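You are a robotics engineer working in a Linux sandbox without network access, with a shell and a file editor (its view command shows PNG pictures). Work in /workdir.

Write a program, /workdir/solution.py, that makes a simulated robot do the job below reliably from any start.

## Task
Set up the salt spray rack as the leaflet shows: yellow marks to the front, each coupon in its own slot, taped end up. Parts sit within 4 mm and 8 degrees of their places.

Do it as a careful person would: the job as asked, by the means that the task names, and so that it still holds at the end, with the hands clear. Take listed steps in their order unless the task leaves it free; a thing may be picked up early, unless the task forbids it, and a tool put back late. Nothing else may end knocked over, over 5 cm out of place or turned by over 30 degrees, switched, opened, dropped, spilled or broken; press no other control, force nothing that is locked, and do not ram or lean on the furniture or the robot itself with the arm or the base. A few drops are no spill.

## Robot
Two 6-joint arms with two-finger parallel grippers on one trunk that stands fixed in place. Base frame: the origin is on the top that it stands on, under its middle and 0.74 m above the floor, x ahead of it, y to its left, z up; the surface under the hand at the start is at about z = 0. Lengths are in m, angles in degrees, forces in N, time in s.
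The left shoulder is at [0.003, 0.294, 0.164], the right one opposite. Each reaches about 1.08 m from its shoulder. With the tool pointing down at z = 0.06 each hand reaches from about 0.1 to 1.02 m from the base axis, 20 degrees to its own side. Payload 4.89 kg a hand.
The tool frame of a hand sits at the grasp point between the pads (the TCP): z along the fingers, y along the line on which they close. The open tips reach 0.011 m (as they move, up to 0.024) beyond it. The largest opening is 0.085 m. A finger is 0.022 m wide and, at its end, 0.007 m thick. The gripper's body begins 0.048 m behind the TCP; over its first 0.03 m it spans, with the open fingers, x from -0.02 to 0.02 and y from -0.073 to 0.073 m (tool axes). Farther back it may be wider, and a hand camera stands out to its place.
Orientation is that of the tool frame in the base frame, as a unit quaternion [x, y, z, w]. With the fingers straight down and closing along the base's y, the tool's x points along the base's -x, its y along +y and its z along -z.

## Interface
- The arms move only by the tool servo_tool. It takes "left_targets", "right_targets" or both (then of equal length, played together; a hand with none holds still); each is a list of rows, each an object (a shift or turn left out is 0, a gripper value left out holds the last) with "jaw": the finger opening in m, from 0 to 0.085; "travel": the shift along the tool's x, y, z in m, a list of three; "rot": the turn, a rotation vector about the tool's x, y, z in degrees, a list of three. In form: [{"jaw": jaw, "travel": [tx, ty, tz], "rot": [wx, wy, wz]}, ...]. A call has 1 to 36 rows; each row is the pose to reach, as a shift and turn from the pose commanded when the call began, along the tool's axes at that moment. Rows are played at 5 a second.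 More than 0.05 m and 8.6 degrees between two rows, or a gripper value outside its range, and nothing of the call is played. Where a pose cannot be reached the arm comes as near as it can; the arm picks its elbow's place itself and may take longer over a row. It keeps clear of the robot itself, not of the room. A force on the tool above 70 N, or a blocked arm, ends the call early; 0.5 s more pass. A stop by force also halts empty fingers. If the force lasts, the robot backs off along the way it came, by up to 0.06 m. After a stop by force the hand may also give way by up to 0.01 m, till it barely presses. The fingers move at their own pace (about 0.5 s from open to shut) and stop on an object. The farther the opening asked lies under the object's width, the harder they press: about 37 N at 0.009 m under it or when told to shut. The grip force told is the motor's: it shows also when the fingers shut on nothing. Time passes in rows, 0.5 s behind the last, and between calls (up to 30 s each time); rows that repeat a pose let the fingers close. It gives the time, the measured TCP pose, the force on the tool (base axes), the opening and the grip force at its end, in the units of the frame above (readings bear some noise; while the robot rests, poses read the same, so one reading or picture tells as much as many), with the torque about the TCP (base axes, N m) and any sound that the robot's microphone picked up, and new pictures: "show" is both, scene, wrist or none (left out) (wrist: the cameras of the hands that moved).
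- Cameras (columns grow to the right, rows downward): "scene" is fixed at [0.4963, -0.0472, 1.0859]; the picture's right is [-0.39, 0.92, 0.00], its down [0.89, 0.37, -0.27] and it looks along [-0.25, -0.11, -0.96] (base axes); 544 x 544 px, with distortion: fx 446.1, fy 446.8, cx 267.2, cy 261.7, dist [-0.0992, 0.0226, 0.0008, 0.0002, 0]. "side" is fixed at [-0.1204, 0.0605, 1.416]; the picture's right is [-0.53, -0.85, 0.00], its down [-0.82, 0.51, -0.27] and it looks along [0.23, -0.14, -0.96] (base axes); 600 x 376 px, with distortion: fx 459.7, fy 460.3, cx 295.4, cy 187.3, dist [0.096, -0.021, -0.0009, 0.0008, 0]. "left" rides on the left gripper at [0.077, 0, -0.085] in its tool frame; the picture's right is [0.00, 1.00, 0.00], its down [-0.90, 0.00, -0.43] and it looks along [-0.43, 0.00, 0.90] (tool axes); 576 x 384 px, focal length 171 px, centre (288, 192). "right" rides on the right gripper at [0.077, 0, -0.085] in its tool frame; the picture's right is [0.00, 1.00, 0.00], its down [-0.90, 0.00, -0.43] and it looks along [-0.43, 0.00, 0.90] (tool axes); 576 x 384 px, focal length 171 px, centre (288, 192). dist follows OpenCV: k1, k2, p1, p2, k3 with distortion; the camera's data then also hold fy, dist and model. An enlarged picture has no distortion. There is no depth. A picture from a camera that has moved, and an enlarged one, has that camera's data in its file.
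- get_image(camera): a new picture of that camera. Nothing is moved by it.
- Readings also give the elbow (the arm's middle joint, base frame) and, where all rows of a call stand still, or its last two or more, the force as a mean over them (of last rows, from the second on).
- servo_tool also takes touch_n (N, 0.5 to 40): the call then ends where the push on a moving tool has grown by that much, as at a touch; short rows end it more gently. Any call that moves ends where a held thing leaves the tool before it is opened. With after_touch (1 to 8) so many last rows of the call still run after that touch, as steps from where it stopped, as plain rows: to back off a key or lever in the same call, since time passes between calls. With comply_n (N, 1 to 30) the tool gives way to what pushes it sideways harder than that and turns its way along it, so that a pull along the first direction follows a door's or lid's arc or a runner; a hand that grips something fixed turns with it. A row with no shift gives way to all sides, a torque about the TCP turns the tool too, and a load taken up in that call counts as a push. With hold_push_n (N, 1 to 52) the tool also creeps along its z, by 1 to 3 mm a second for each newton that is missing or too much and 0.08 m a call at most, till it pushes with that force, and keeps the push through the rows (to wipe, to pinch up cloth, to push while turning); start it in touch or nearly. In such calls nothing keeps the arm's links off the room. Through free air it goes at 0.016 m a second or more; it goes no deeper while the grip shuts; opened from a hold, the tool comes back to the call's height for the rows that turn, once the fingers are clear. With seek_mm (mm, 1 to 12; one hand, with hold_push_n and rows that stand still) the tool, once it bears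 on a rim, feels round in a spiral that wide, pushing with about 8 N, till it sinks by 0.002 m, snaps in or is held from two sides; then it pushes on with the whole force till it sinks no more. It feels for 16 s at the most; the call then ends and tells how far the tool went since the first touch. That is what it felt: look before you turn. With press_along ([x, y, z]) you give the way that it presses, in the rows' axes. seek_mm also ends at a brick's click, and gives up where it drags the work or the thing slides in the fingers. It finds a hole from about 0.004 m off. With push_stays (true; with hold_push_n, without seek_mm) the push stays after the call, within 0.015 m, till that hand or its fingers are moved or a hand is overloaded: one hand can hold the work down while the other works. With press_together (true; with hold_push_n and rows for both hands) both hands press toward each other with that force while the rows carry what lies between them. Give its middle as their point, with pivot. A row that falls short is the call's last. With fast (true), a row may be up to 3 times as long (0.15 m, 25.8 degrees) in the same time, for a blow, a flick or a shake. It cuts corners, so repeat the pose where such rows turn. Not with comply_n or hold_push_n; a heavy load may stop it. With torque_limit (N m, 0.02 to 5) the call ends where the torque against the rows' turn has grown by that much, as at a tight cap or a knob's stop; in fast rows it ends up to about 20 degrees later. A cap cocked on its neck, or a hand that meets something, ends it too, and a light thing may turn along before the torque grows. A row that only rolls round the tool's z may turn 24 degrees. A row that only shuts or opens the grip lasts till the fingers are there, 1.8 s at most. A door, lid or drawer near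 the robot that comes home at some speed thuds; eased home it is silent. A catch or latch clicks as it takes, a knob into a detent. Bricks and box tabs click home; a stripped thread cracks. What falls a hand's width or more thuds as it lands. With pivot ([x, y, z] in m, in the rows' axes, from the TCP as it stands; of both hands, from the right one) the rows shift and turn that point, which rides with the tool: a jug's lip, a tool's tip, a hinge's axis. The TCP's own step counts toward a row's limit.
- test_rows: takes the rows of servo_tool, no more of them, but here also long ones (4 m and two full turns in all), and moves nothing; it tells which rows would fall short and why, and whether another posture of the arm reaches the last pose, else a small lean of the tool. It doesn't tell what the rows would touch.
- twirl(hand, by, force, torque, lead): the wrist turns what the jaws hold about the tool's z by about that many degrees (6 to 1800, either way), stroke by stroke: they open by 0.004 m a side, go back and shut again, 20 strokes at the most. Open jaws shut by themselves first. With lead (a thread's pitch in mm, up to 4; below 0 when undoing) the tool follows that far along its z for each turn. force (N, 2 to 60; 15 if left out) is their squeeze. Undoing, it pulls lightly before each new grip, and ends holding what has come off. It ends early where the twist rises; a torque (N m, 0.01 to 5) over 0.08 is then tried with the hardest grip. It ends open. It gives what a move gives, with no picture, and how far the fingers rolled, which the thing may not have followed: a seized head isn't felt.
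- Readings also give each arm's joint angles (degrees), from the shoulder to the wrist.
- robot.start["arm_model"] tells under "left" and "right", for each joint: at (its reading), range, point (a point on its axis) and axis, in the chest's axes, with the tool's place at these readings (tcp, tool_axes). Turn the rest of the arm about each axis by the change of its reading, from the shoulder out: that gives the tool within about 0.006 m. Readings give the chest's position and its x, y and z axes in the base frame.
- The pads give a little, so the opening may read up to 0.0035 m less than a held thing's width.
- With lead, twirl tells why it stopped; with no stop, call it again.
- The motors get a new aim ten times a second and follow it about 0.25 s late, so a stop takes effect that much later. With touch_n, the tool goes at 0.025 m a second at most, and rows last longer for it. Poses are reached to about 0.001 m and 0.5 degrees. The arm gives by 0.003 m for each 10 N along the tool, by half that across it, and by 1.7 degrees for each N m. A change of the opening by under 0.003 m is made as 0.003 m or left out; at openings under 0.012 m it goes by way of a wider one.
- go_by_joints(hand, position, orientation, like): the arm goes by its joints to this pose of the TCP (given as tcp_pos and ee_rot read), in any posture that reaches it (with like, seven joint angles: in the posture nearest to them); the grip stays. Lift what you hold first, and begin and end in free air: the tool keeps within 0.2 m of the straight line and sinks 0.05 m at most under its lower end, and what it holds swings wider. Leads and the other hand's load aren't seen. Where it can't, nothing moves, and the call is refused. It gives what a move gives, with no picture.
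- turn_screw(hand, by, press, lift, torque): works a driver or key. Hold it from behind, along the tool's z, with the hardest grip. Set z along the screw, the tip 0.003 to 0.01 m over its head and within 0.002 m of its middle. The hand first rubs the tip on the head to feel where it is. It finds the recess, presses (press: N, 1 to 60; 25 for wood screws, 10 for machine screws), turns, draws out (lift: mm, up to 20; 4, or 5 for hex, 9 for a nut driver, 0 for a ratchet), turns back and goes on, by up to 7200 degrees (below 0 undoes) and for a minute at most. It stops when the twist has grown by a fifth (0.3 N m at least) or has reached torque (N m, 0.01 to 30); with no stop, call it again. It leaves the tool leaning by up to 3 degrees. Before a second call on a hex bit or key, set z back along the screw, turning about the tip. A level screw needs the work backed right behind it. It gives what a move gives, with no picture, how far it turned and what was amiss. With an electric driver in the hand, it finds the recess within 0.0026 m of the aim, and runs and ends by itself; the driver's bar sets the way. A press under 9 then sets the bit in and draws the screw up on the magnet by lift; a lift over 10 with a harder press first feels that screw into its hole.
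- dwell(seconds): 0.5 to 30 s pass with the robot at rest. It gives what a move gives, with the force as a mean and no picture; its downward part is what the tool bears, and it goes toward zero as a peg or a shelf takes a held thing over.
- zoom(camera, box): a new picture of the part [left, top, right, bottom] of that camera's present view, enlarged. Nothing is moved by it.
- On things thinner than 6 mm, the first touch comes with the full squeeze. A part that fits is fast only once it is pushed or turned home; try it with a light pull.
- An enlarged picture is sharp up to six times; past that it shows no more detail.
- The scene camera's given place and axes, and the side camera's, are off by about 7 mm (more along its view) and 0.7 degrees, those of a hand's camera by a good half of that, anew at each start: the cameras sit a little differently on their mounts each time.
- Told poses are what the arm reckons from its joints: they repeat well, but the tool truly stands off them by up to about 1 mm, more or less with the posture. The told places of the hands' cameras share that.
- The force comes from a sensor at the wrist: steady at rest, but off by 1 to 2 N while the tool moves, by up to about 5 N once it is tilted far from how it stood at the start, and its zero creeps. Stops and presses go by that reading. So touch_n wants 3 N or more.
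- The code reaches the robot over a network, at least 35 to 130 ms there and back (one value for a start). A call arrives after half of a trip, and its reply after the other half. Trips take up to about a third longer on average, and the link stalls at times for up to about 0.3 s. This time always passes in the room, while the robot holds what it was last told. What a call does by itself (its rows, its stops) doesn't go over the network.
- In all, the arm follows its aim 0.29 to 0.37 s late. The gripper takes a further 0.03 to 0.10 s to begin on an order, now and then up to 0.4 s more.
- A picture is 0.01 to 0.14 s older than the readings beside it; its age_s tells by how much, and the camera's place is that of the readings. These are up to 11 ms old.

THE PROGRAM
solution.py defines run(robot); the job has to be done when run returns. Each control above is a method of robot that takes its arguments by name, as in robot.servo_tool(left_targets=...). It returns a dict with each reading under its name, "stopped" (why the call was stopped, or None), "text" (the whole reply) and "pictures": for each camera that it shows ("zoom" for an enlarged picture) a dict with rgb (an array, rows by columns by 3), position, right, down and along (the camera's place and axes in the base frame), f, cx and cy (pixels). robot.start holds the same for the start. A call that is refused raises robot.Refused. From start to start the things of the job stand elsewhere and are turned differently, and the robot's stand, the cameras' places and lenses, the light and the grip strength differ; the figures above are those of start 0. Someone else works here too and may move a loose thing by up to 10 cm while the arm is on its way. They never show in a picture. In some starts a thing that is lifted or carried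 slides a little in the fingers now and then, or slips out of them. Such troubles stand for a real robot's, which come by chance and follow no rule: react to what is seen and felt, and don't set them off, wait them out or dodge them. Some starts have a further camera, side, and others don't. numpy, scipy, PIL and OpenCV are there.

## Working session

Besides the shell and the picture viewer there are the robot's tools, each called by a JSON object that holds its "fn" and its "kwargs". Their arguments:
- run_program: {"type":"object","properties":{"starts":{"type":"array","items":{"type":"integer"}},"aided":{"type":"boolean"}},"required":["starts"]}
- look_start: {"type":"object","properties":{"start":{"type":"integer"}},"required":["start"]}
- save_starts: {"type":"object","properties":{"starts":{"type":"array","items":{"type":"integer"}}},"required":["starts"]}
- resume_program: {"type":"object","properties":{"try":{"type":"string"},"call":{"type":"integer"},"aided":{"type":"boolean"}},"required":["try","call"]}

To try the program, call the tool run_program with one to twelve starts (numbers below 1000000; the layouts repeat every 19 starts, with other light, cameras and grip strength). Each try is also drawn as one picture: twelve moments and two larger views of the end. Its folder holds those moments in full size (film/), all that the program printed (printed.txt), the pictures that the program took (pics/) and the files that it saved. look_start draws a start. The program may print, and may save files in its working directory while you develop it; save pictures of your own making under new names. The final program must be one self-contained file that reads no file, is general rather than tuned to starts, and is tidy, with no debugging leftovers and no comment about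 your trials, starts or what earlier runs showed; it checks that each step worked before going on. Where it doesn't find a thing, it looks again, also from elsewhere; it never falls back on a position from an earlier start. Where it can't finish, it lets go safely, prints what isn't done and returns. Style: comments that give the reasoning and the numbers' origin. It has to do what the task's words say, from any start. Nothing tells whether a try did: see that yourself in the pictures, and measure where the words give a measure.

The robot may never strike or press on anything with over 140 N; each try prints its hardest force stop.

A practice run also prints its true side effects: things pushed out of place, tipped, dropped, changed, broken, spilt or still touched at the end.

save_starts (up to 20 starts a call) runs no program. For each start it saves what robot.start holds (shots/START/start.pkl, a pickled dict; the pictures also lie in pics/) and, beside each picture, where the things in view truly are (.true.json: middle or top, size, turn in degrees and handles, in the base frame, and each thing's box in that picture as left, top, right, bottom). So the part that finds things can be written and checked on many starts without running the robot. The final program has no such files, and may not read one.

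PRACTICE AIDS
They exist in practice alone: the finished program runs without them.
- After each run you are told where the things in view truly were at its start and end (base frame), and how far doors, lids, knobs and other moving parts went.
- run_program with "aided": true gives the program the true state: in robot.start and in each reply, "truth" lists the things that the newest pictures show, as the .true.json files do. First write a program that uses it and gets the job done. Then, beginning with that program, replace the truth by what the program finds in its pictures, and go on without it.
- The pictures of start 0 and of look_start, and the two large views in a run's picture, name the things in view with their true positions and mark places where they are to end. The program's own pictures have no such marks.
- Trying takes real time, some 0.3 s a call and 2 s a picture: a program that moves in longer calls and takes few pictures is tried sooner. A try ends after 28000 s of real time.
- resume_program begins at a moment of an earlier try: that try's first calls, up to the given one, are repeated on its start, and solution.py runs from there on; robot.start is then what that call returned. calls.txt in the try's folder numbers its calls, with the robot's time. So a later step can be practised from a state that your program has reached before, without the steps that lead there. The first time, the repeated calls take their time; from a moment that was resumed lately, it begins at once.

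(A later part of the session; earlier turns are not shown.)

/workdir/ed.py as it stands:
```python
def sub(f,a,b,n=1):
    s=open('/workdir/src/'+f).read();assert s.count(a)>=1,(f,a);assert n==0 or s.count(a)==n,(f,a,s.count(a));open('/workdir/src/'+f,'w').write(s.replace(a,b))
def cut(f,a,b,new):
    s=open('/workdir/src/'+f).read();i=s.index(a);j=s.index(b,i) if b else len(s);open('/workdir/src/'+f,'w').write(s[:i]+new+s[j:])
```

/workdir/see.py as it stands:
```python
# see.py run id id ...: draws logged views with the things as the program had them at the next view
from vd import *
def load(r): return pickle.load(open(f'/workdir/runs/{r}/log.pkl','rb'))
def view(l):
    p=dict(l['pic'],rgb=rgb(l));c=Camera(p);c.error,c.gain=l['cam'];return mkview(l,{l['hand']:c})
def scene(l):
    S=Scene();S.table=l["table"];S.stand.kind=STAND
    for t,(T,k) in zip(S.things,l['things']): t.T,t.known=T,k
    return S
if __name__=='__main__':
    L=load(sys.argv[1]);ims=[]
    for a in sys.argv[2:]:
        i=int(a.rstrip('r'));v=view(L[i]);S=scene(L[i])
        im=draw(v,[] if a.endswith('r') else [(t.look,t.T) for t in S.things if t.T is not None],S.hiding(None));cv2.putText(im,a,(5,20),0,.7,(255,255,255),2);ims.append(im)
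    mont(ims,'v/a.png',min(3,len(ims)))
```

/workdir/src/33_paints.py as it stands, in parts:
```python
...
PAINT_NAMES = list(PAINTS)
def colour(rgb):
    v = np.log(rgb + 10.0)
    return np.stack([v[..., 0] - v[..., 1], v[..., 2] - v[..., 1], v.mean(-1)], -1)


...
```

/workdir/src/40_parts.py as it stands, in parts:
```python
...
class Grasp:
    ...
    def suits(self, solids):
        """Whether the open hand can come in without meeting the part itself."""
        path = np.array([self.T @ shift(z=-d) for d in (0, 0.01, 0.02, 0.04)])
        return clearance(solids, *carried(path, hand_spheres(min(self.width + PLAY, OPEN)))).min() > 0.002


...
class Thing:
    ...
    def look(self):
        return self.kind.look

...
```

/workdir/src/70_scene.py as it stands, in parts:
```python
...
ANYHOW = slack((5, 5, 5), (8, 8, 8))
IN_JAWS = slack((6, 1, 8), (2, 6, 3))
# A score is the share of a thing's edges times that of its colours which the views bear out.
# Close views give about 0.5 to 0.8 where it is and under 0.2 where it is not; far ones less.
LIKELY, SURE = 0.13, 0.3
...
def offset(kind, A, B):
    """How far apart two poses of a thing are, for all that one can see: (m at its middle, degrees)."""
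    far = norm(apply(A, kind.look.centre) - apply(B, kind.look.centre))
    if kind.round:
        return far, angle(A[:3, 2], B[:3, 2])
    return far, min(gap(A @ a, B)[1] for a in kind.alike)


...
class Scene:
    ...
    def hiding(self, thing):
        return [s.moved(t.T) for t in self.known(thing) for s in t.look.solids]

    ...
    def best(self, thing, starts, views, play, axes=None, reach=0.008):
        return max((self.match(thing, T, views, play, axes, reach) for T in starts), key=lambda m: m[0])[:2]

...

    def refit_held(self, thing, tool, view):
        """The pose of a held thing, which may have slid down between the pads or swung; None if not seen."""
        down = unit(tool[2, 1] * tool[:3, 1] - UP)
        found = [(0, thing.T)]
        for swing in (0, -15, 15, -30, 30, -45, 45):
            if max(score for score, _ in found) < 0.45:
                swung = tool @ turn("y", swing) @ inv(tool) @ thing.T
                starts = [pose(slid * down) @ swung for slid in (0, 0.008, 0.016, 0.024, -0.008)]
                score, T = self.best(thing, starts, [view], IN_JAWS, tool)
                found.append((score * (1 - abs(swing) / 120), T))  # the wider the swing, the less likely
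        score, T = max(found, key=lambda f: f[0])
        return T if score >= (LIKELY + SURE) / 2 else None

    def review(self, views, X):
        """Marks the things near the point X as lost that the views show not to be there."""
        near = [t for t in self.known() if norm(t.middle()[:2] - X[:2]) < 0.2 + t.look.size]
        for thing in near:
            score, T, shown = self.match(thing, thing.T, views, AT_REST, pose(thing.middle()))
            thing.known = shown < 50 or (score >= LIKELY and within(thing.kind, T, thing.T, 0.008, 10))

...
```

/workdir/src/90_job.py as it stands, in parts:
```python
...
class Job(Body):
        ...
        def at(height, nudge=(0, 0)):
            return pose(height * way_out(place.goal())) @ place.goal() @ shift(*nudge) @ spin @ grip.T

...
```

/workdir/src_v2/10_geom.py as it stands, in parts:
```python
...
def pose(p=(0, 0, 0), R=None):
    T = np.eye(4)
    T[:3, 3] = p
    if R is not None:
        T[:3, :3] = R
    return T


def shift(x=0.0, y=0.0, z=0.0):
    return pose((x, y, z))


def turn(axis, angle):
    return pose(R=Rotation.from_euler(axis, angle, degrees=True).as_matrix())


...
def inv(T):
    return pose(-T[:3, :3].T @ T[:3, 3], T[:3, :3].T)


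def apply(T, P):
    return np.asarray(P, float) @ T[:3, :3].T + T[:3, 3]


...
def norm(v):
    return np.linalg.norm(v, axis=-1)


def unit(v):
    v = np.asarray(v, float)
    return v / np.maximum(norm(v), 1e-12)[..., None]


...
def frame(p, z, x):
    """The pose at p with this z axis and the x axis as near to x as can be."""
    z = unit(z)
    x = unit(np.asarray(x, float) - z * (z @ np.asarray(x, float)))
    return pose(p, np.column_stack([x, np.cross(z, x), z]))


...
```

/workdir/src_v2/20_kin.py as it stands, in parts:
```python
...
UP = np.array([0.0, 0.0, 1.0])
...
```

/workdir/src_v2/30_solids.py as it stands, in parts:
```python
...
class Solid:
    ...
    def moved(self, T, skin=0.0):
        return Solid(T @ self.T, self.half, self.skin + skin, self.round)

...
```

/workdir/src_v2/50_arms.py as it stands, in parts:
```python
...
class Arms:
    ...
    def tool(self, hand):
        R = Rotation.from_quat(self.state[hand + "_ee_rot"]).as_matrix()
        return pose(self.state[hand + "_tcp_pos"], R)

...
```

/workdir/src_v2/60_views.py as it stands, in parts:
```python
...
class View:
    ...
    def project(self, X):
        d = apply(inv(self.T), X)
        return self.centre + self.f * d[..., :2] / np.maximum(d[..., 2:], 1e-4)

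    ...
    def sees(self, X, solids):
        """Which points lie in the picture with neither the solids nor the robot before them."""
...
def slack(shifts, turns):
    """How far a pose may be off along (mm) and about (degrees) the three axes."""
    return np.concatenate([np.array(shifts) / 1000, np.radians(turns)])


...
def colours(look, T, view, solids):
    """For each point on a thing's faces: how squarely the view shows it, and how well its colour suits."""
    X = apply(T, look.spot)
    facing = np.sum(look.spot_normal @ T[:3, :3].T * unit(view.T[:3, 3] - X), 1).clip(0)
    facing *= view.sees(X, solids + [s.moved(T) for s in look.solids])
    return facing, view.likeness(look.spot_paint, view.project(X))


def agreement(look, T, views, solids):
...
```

```bash
cd /workdir; cat ed.py; python3 - <<'EOF'
from ed import *
sub('src/60_views.py','''    """For each point on a thing's faces: how squarely the view shows it, and how well its colour suits."""
    X = apply(T, look.spot)
    facing = np.sum(look.spot_normal @ T[:3, :3].T * unit(view.T[:3, 3] - X), 1).clip(0)
    facing *= view.sees(X, solids + [s.moved(T) for s in look.solids])
''','''    """For each point on a thing's faces: how squarely the view shows it, and how well its colour suits.

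    Seen at under 15 degrees a face only mirrors what is behind it, so it does not count."""
    X = apply(T, look.spot)
    facing = np.sum(look.spot_normal @ T[:3, :3].T * unit(view.T[:3, 3] - X), 1)
    facing *= (facing > 0.25) & view.sees(X, solids + [s.moved(T) for s in look.solids])
''')
cut('src/70_scene.py','    def refit_held(','    def review(','''    def refit_held(self, thing, tool, views):
        """The pose of a held thing, or None if it is not seen.

        Most likely it sits as it did; it may have slid down between the pads, and least
        likely it has swung about them. Each score is weighed by that."""
        axes = frame(tool[:3, 3], tool[:3, 1], -UP)
        slid = [pose(far * axes[:3, 0]) @ thing.T for far in (0, 0.008, 0.016, 0.024, -0.008)]
        tries = [(1, slid[:1], 0 * SEATED), (0.92, slid[:1], SEATED), (0.85, slid, SLIDING)]
        tries += [(0.7 - abs(swing) / 200, [axes @ turn("z", swing) @ inv(axes) @ T for T in slid], SWINGING)
                  for swing in (0, -15, 15, -30, 30, -45, 45)]
        found = [(0, None)]
        for weight, starts, play in tries:
            if max(score for score, _ in found) < 0.75 * weight:
                score, T = self.best(thing, starts, views, play, axes, 0.003 if len(starts) == 1 else 0.008)
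                found.append((score * weight, T))
        score, T = max(found, key=lambda f: f[0])
        return T if score >= LIKELY else None

''')
sub('src/70_scene.py','''IN_JAWS = slack((6, 1, 8), (2, 6, 3))
''','''SEATED = slack((1.5, 1.5, 0.7), (1, 1, 1))
SLIDING = slack((6, 0.7, 0.7), (0.7, 0.7, 0.7))
SWINGING = slack((7, 7, 1), (2, 2, 6))
''')
EOF
cat > hb3.py <<'EOF'
from see import *
C=pickle.load(open('hb.pkl','rb'))
def go(c):
    r,i,k,T,g,a,l=c;v=view(l);S=scene(l);t=S.things[k];tool=l['T'];rng=np.random.default_rng(i)
    axes=frame(tool[:3,3],tool[:3,1],-UP);out=[];t0=time.time()
    for D in (np.eye(4),shift(-rng.uniform(3,22)),turn('z',rng.choice([-1,1])*rng.uniform(6,25))):
        t.T=axes@D@inv(axes)@T;F=S.refit_held(t,tool,[v])
        if F is None: out.append((99,99));continue
        foot=norm(F[:3,3]-T[:3,3])*1e3;out.append((foot,offset(t.kind,F,T)[1]))
    cls=t.name if k<10 else 'face' if g.endswith('w4') else 'edge<15' if a<15 else 'edge'
    return cls,np.array(out),r,i,time.time()-t0
from multiprocessing import Pool
with Pool(2) as p: R=p.map(go,[c for j,c in enumerate(C) if j%(2 if c[2]>=10 and c[5]<20 else 5)==0],1)
for cls in sorted({r[0] for r in R}):
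    A=np.array([r[1] for r in R if r[0]==cls]);print(cls,len(A),f'{np.mean([r[4] for r in R if r[0]==cls]):.1f}s')
    for j,n in enumerate(('same','slid','swung')): print('  ',n,'foot',np.percentile(A[:,j,0],[50,80,95,100]).round(1),'deg',np.percentile(A[:,j,1],[50,80,95,100]).round(1))
print([(r[0],r[2],r[3],r[1][:2].round(0).tolist()) for r in R if r[1][:2,0].max()>4])
EOF
export OMP_NUM_THREADS=1; time python3 hb3.py
```

```text
def sub(f,a,b,n=1):
    s=open('/workdir/src/'+f).read();assert s.count(a)>=1,(f,a);assert n==0 or s.count(a)==n,(f,a,s.count(a));open('/workdir/src/'+f,'w').write(s.replace(a,b))
def cut(f,a,b,new):
    s=open('/workdir/src/'+f).read();i=s.index(a);j=s.index(b,i) if b else len(s);open('/workdir/src/'+f,'w').write(s[:i]+new+s[j:])Traceback (most recent call last):
  File "<stdin>", line 2, in <module>
  File "/workdir/ed.py", line 2, in sub
    s=open('/workdir/src/'+f).read();assert s.count(a)>=1,(f,a);assert n==0 or s.count(a)==n,(f,a,s.count(a));open('/workdir/src/'+f,'w').write(s.replace(a,b))
      ~~~~^^^^^^^^^^^^^^^^^^^
FileNotFoundError: [Errno 2] No such file or directory: '/workdir/src/src/60_views.py'
multiprocessing.pool.RemoteTraceback: 
"""
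Traceback (most recent call last):
  File "/workdir/hb3.py", line 7, in go
    t.T=axes@D@inv(axes)@T;F=S.refit_held(t,tool,[v])
                             ~~~~~~~~~~~~^^^^^^^^^^^^
  File "/workdir/src/70_scene.py", line 103, in refit_held
    score, T = self.best(thing, starts, [view], IN_JAWS, tool)
               ~~~~~~~~~^^^^^^^^^^^^^^^^^^^^^^^^^^^^^^^^^^^^^^
  File "/workdir/src/70_scene.py", line 66, in best
    return max((self.match(thing, T, views, play, axes, reach) for T in starts), key=lambda m: m[0])[:2]
           ~~~^^^^^^^^^^^^^^^^^^^^^^^^^^^^^^^^^^^^^^^^^^^^^^^^^^^^^^^^^^^^^^^^^^^^^^^^^^^^^^^^^^^^^^
  File "/workdir/src/70_scene.py", line 66, in <genexpr>
    return max((self.match(thing, T, views, play, axes, reach) for T in starts), key=lambda m: m[0])[:2]
                ~~~~~~~~~~^^^^^^^^^^^^^^^^^^^^^^^^^^^^^^^^^^^^
  File "/workdir/src/70_scene.py", line 61, in match
    T = fit(thing.look, T, views, hiding, play, axes, reach)
  File "/workdir/src/60_views.py", line 174, in fit
    edges = [e for e in (Edges(v, look, T, solids, reach) for v in views) if len(e.X)]
                        ^^^^^^^^^^^^^^^^^^^^^^^^^^^^^^^^^^^^^^^^^^^^^^^^^
  File "/workdir/src/60_views.py", line 174, in <genexpr>
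    edges = [e for e in (Edges(v, look, T, solids, reach) for v in views) if len(e.X)]
                         ~~~~~^^^^^^^^^^^^^^^^^^^^^^^^^^^
  File "/workdir/src/60_views.py", line 109, in __init__
    eye = view.T[:3, 3]
          ^^^^^^
AttributeError: 'list' object has no attribute 'T'
"""

The above exception was the direct cause of the following exception:

Traceback (most recent call last):
  File "/workdir/hb3.py", line 13, in <module>
    with Pool(2) as p: R=p.map(go,[c for j,c in enumerate(C) if j%(2 if c[2]>=10 and c[5]<20 else 5)==0],1)
                         ~~~~~^^^^^^^^^^^^^^^^^^^^^^^^^^^^^^^^^^^^^^^^^^^^^^^^^^^^^^^^^^^^^^^^^^^^^^^^^^^^^
AttributeError: 'list' object has no attribute 'T'

real	0m3.217s
user	0m3.536s
sys	0m0.311s
```

```bash
cd /workdir; python3 - <<'EOF'
from ed import *
sub('60_views.py','''    """For each point on a thing's faces: how squarely the view shows it, and how well its colour suits."""
    X = apply(T, look.spot)
    facing = np.sum(look.spot_normal @ T[:3, :3].T * unit(view.T[:3, 3] - X), 1).clip(0)
    facing *= view.sees(X, solids + [s.moved(T) for s in look.solids])
''','''    """For each point on a thing's faces: how squarely the view shows it, and how well its colour suits.

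    Seen at under 15 degrees a face only mirrors what is behind it, so it does not count."""
    X = apply(T, look.spot)
    facing = np.sum(look.spot_normal @ T[:3, :3].T * unit(view.T[:3, 3] - X), 1)
    facing *= (facing > 0.25) & view.sees(X, solids + [s.moved(T) for s in look.solids])
''')
cut('70_scene.py','    def refit_held(','    def review(','''    def refit_held(self, thing, tool, views):
        """The pose of a held thing, or None if it is not seen.

        Most likely it sits as it did; it may have slid down between the pads, and least
        likely it has swung about them. Each score is weighed by that."""
        axes = frame(tool[:3, 3], tool[:3, 1], -UP)
        slid = [pose(far * axes[:3, 0]) @ thing.T for far in (0, 0.008, 0.016, 0.024, -0.008)]
        tries = [(1, slid[:1], 0 * SEATED), (0.92, slid[:1], SEATED), (0.85, slid, SLIDING)]
        tries += [(0.7 - abs(swing) / 200, [axes @ turn("z", swing) @ inv(axes) @ T for T in slid], SWINGING)
                  for swing in (0, -15, 15, -30, 30, -45, 45)]
        found = [(0, None)]
        for weight, starts, play in tries:
            if max(score for score, _ in found) < 0.75 * weight:
                score, T = self.best(thing, starts, views, play, axes, 0.003 if len(starts) == 1 else 0.008)
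                found.append((score * weight, T))
        score, T = max(found, key=lambda f: f[0])
        return T if score >= LIKELY else None

''')
sub('70_scene.py','''IN_JAWS = slack((6, 1, 8), (2, 6, 3))
''','''SEATED = slack((1.5, 1.5, 0.7), (1, 1, 1))
SLIDING = slack((6, 0.7, 0.7), (0.7, 0.7, 0.7))
SWINGING = slack((7, 7, 1), (2, 2, 6))
''')
EOF
export OMP_NUM_THREADS=1; time python3 hb3.py 2>&1 | tail -40
```

```text
collector 9 2.8s
   same foot [0.6 0.8 1.2 1.4] deg [0.1 0.4 0.7 0.9]
   slid foot [99. 99. 99. 99.] deg [99. 99. 99. 99.]
   swung foot [ 0.6  1.1 15.5 24.9] deg [ 0.2  0.6 12.4 20.1]
comb 12 2.4s
   same foot [0.  0.5 0.8 0.9] deg [0.  0.3 0.4 0.5]
   slid foot [99. 99. 99. 99.] deg [99. 99. 99. 99.]
   swung foot [0.4 0.7 1.  1.2] deg [0.3 0.4 0.7 0.9]
edge 33 1.9s
   same foot [ 1.   1.4  1.7 54.7] deg [ 0.6  1.2  1.7 23.2]
   slid foot [99. 99. 99. 99.] deg [99. 99. 99. 99.]
   swung foot [ 1.3  1.9 10.  58.9] deg [ 0.9  1.7  9.4 49.5]
edge<15 27 1.6s
   same foot [ 2.2  2.5  9.8 13.3] deg [0.8 1.3 7.  9.8]
   slid foot [99. 99. 99. 99.] deg [99. 99. 99. 99.]
   swung foot [15.  22.1 23.9 29.6] deg [11.5 16.6 16.7 16.8]
face 18 3.5s
   same foot [ 1.1  1.7  9.8 14. ] deg [0.8 1.5 2.7 8.3]
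   slid foot [99. 99. 99. 99.] deg [99. 99. 99. 99.]
   swung foot [19.3 29.1 33.8 34. ] deg [13.4 20.7 24.4 24.4]
funnel 9 1.5s
   same foot [0.7 1.  2.  2.6] deg [0.2 0.4 0.6 0.7]
   slid foot [99. 99. 99. 99.] deg [99. 99. 99. 99.]
   swung foot [ 0.9  1.8 10.7 16.1] deg [ 0.4  0.6  8.8 14.3]
[('comb', '008_start0', 25, [[0.0, 0.0], [99.0, 99.0]]), ('comb', '008_start0', 36, [[0.0, 0.0], [99.0, 99.0]]), ('edge', '008_start0', 50, [[1.0, 1.0], [99.0, 99.0]]), ('edge', '008_start0', 65, [[1.0, 1.0], [99.0, 99.0]]), ('edge', '008_start0', 75, [[2.0, 2.0], [99.0, 99.0]]), ('edge', '008_start0', 86, [[2.0, 2.0], [99.0, 99.0]]), ('collector', '008_start0', 109, [[0.0, 0.0], [99.0, 99.0]]), ('funnel', '008_start0', 120, [[1.0, 0.0], [99.0, 99.0]]), ('comb', '008_start12', 26, [[1.0, 0.0], [99.0, 99.0]]), ('edge', '008_start12', 41, [[1.0, 0.0], [99.0, 99.0]]), ('edge', '008_start12', 73, [[1.0, 0.0], [99.0, 99.0]]), ('edge', '008_start12', 84, [[1.0, 0.0], [99.0, 99.0]]), ('collector', '008_start12', 98, [[0.0, 0.0], [99.0, 99.0]]), ('funnel', '008_start12', 113, [[1.0, 0.0], [99.0, 99.0]]), ('comb', '008_start17', 28, [[0.0, 0.0], [99.0, 99.0]]), ('edge', '008_start17', 42, [[1.0, 0.0], [99.0, 99.0]]), ('edge<15', '008_start17', 57, [[3.0, 1.0], [99.0, 99.0]]), ('edge<15', '008_start17', 60, [[3.0, 2.0], [99.0, 99.0]]), ('edge<15', '008_start17', 62, [[2.0, 1.0], [99.0, 99.0]]), ('edge<15', '008_start17', 64, [[2.0, 1.0], [99.0, 99.0]]), ('edge<15', '008_start17', 66, [[2.0, 1.0], [99.0, 99.0]]), ('edge<15', '008_start17', 68, [[2.0, 1.0], [99.0, 99.0]]), ('edge<15', '008_start17', 70, [[2.0, 1.0], [99.0, 99.0]]), ('edge<15', '008_start17', 72, [[2.0, 1.0], [99.0, 99.0]]), ('edge<15', '008_start17', 74, [[2.0, 1.0], [99.0, 99.0]]), ('edge<15', '008_start17', 76, [[2.0, 1.0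], [99.0, 99.0]]), ('edge<15', '008_start17', 78, [[2.0, 1.0], [99.0, 99.0]]), ('edge<15', '008_start17', 80, [[2.0, 1.0], [99.0, 99.0]]), ('edge<15', '008_start17', 83, [[2.0, 1.0], [99.0, 99.0]]), ('edge<15', '008_start17', 85, [[2.0, 1.0], [99.0, 99.0]]), ('edge<15', '008_start17', 87, [[2.0, 1.0], [99.0, 99.0]]), ('edge<15', '008_start17', 89, [[2.0, 1.0], [99.0, 99.0]]), ('edge<15', '008_start17', 91, [[2.0, 1.0], [99.0, 99.0]]), ('edge<15', '008_start17', 93, [[2.0, 1.0], [99.0, 99.0]]), ('edge<15', '008_start17', 95, [[2.0, 1.0], [99.0, 99.0]]), ('edge<15', '008_start17', 97, [[2.0, 1.0], [99.0, 99.0]]), ('edge<15', '008_start17', 99, [[2.0, 1.0], [99.0, 99.0]]), ('edge<15', '008_start17', 101, [[2.0, 1.0], [99.0, 99.0]]), ('edge', '008_start17', 113, [[1.0, 0.0], [99.0, 99.0]]), ('comb', '008_start8', 25, [[0.0, 0.0], [99.0, 99.0]]), ('comb', '008_start8', 36, [[0.0, 0.0], [99.0, 99.0]]), ('edge', '008_start8', 50, [[0.0, 0.0], [99.0, 99.0]]), ('edge', '008_start8', 82, [[0.0, 0.0], [99.0, 99.0]]), ('edge', '008_start8', 85, [[55.0, 23.0], [99.0, 99.0]]), ('edge', '008_start8', 94, [[1.0, 1.0], [99.0, 99.0]]), ('edge', '008_start8', 105, [[1.0, 1.0], [99.0, 99.0]]), ('collector', '008_start8', 119, [[1.0, 1.0], [99.0, 99.0]]), ('funnel', '008_start8', 134, [[1.0, 1.0], [99.0, 99.0]]), ('comb', '016_start14', 152, [[1.0, 0.0], [99.0, 99.0]]), ('edge', '016_start14', 172, [[0.0, 0.0], [99.0, 99.0]]), ('face', '016_start14', 187, [[0.0, 0.0], [99.0, 99.0]]), ('face', '016_start14', 190, [[2.0, 1.0], [99.0, 99.0]]), ('face', '016_start14', 196, [[14.0, 8.0], [99.0, 99.0]]), ('face', '016_start14', 199, [[1.0, 1.0], [99.0, 99.0]]), ('face', '016_start14', 201, [[1.0, 1.0], [99.0, 99.0]]), ('face', '016_start14', 203, [[1.0, 1.0], [99.0, 99.0]]), ('face', '016_start14',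 205, [[1.0, 1.0], [99.0, 99.0]]), ('edge', '016_start14', 212, [[1.0, 1.0], [99.0, 99.0]]), ('collector', '016_start14', 227, [[0.0, 0.0], [99.0, 99.0]]), ('collector', '016_start14', 238, [[1.0, 0.0], [99.0, 99.0]]), ('funnel', '016_start14', 338, [[0.0, 0.0], [99.0, 99.0]]), ('funnel', '016_start14', 358, [[1.0, 0.0], [99.0, 99.0]]), ('comb', '016_start16', 107, [[0.0, 0.0], [99.0, 99.0]]), ('edge', '016_start16', 121, [[1.0, 0.0], [99.0, 99.0]]), ('edge', '016_start16', 134, [[0.0, 0.0], [99.0, 99.0]]), ('edge', '016_start16', 149, [[1.0, 1.0], [99.0, 99.0]]), ('face', '016_start16', 157, [[0.0, 0.0], [99.0, 99.0]]), ('face', '016_start16', 160, [[1.0, 0.0], [99.0, 99.0]]), ('edge', '016_start16', 174, [[1.0, 1.0], [99.0, 99.0]]), ('collector', '016_start16', 189, [[1.0, 0.0], [99.0, 99.0]]), ('funnel', '016_start16', 205, [[0.0, 0.0], [99.0, 99.0]]), ('funnel', '016_start16', 216, [[1.0, 0.0], [99.0, 99.0]]), ('comb', '016_start17', 51, [[0.0, 0.0], [99.0, 99.0]]), ('edge<15', '016_start17', 61, [[2.0, 0.0], [99.0, 99.0]]), ('edge<15', '016_start17', 64, [[2.0, 0.0], [99.0, 99.0]]), ('edge', '016_start17', 75, [[1.0, 1.0], [99.0, 99.0]]), ('edge<15', '016_start17', 83, [[3.0, 1.0], [99.0, 99.0]]), ('edge<15', '016_start17', 93, [[13.0, 10.0], [99.0, 99.0]]), ('edge<15', '016_start17', 95, [[13.0, 9.0], [99.0, 99.0]]), ('edge', '016_start17', 106, [[0.0, 0.0], [99.0, 99.0]]), ('face', '016_start17', 114, [[2.0, 1.0], [99.0, 99.0]]), ('face', '016_start17', 121, [[1.0, 1.0], [99.0, 99.0]]), ('face', '016_start17', 124, [[9.0, 1.0], [99.0, 99.0]]), ('comb', '016_start2', 113, [[0.0, 0.0], [99.0, 99.0]]), ('edge', '016_start2', 127, [[1.0, 1.0], [99.0, 99.0]]), ('edge', '016_start2', 142, [[1.0, 1.0], [99.0, 99.0]]), ('face', '016_start2', 150, [[0.0, 0.0], [99.0, 99.0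]]), ('face', '016_start2', 153, [[1.0, 2.0], [99.0, 99.0]]), ('face', '016_start2', 155, [[1.0, 2.0], [99.0, 99.0]]), ('face', '016_start2', 157, [[2.0, 1.0], [99.0, 99.0]]), ('face', '016_start2', 159, [[2.0, 1.0], [99.0, 99.0]]), ('face', '016_start2', 161, [[1.0, 1.0], [99.0, 99.0]]), ('comb', '016_start6', 57, [[1.0, 0.0], [99.0, 99.0]]), ('edge', '016_start6', 86, [[0.0, 0.0], [99.0, 99.0]]), ('edge', '016_start6', 97, [[1.0, 1.0], [99.0, 99.0]]), ('edge', '016_start6', 114, [[2.0, 2.0], [99.0, 99.0]]), ('edge', '016_start6', 126, [[1.0, 0.0], [99.0, 99.0]]), ('collector', '016_start6', 144, [[0.0, 0.0], [99.0, 99.0]]), ('collector', '016_start6', 150, [[1.0, 0.0], [99.0, 99.0]]), ('funnel', '016_start6', 164, [[3.0, 0.0], [99.0, 99.0]]), ('comb', '016_start9', 47, [[0.0, 0.0], [99.0, 99.0]]), ('edge', '016_start9', 104, [[1.0, 0.0], [99.0, 99.0]]), ('edge', '016_start9', 115, [[1.0, 0.0], [99.0, 99.0]]), ('edge', '016_start9', 155, [[1.0, 1.0], [99.0, 99.0]]), ('edge', '016_start9', 158, [[2.0, 1.0], [99.0, 99.0]]), ('edge', '016_start9', 171, [[1.0, 1.0], [99.0, 99.0]]), ('collector', '016_start9', 182, [[1.0, 0.0], [99.0, 99.0]]), ('funnel', '016_start9', 196, [[0.0, 0.0], [99.0, 99.0]])]
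real	2m0.437s
user	3m49.730s
sys	0m0.337s
```

```bash
cd /workdir; sed -i 's/shift(-rng.uniform(3,22))/shift(-rng.uniform(3,22)\/1e3)/' hb3.py; sed -i 's/^print(\[(r\[0\],r\[2\],r\[3\].*/print([(r[0],r[2][4:],r[3],r[1][:2,0].round(0).tolist()) for r in R if r[1][:2,0].max()>4][:14])/' hb3.py; export OMP_NUM_THREADS=1; time python3 hb3.py 2>&1 | tail -40; python3 see.py 008_start8 84r 85r 86r
```

```text
collector 9 3.8s
   same foot [0.6 0.8 1.2 1.4] deg [0.1 0.4 0.7 0.9]
   slid foot [0.5 0.8 1.2 1.4] deg [0.2 0.4 0.7 0.9]
   swung foot [ 0.6  1.1 15.5 24.9] deg [ 0.2  0.6 12.4 20.1]
comb 12 3.4s
   same foot [0.  0.5 0.8 0.9] deg [0.  0.3 0.4 0.5]
   slid foot [0.4 0.6 0.8 0.9] deg [0.3 0.4 0.5 0.5]
   swung foot [0.4 0.7 1.  1.2] deg [0.3 0.4 0.7 0.9]
edge 33 2.7s
   same foot [ 1.   1.4  1.7 54.7] deg [ 0.6  1.2  1.7 23.2]
   slid foot [1.  1.4 1.6 6.1] deg [0.6 1.  1.5 1.7]
   swung foot [ 1.3  1.9 10.  58.9] deg [ 0.9  1.7  9.4 49.5]
edge<15 27 1.7s
   same foot [ 2.2  2.5  9.8 13.3] deg [0.8 1.3 7.  9.8]
   slid foot [ 2.2  2.4 10.4 14. ] deg [ 0.8  1.3  7.1 10.2]
   swung foot [15.  22.1 23.9 29.6] deg [11.5 16.6 16.7 16.8]
face 18 4.7s
   same foot [ 1.1  1.7  9.8 14. ] deg [0.8 1.5 2.7 8.3]
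   slid foot [ 1.1  1.7 21.  34.2] deg [0.9 1.5 1.7 2.7]
   swung foot [19.3 29.1 33.8 34. ] deg [13.4 20.7 24.4 24.4]
funnel 9 2.3s
   same foot [0.7 1.  2.  2.6] deg [0.2 0.4 0.6 0.7]
   slid foot [0.7 1.  2.1 2.7] deg [0.4 0.4 0.6 0.7]
   swung foot [ 0.9  1.8 10.7 16.1] deg [ 0.4  0.6  8.8 14.3]
[('edge<15', 'start17', 60, [3.0, 5.0]), ('edge', 'start8', 85, [55.0, 6.0]), ('face', 'start14', 196, [14.0, 34.0]), ('edge<15', 'start17', 93, [13.0, 13.0]), ('edge<15', 'start17', 95, [13.0, 14.0]), ('face', 'start17', 121, [1.0, 19.0]), ('face', 'start17', 124, [9.0, 17.0])]
real	2m41.558s
user	5m13.129s
sys	0m0.390s
```

View /workdir/v/a.png

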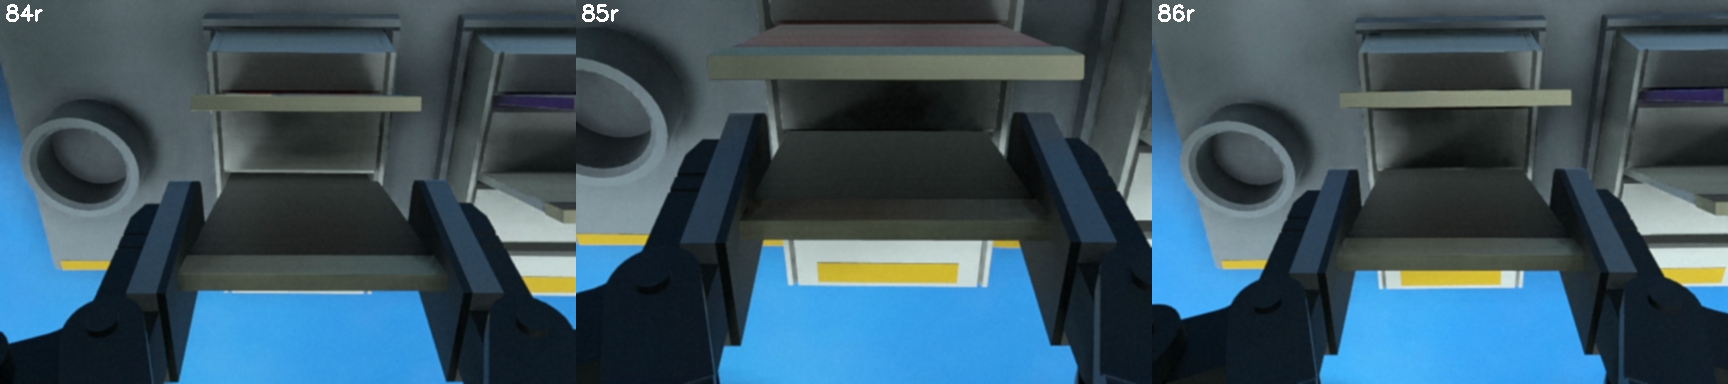

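```bash
cd /workdir; cat > hb4.py <<'EOF'
from see import *
C=pickle.load(open('hb.pkl','rb'));ex={};tape=[]
for r,i,k,T,g,a,l in C:
    v=view(l);S=scene(l);t=S.things[k];f,su=colours(t.look,T,v,S.hiding(t))
    cls=t.name if k<10 else 'face' if g.endswith('w4') else 'edge%02d'%(a//10*10)
    ex.setdefault(cls,[]).append(f.sum())
    m=(t.look.spot_paint==PAINT_NAMES.index('tape'))&(f>0)
    if m.sum()>3:
        c=colour(v.at(v.rgb,v.project(apply(T,t.look.spot[m]))));tape.append([*np.median(c,0),np.mean(su[m])])
for c in sorted(ex): print(c,len(ex[c]),np.percentile(ex[c],[0,10,50,100]).round(0))
tape=np.array(tape);print(len(tape),np.percentile(tape[:,3],[5,10,25,50]).round(2));b=tape[tape[:,3]<.5];print(len(b));print(np.percentile(b,[0,10,25,50,75,90,100],axis=0).round(2))
EOF
export OMP_NUM_THREADS=1; python3 hb4.py
```

```text
collector 51 [29. 35. 39. 43.]
comb 62 [ 62.  63.  95. 109.]
edge00 56 [ 8.  8.  8. 10.]
edge10 8 [23. 25. 25. 33.]
edge20 3 [42. 42. 42. 42.]
edge30 104 [46. 50. 52. 54.]
edge40 6 [60. 60. 60. 61.]
edge50 9 [67. 67. 67. 68.]
edge60 3 [72. 72. 72. 72.]
edge70 6 [ 0. 27. 76. 76.]
edge80 6 [77. 77. 77. 78.]
face 34 [6. 7. 8. 8.]
funnel 47 [38. 39. 40. 44.]
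231 [0.45 0.52 0.78 0.9 ]
21
[[-0.11 -0.18  3.56  0.21]
 [-0.1  -0.14  3.62  0.27]
 [-0.09 -0.13  3.78  0.36]
 [-0.07 -0.12  3.9   0.43]
 [-0.03 -0.1   4.03  0.46]
 [-0.01 -0.08  4.13  0.49]
 [ 0.   -0.08  4.17  0.49]]
```

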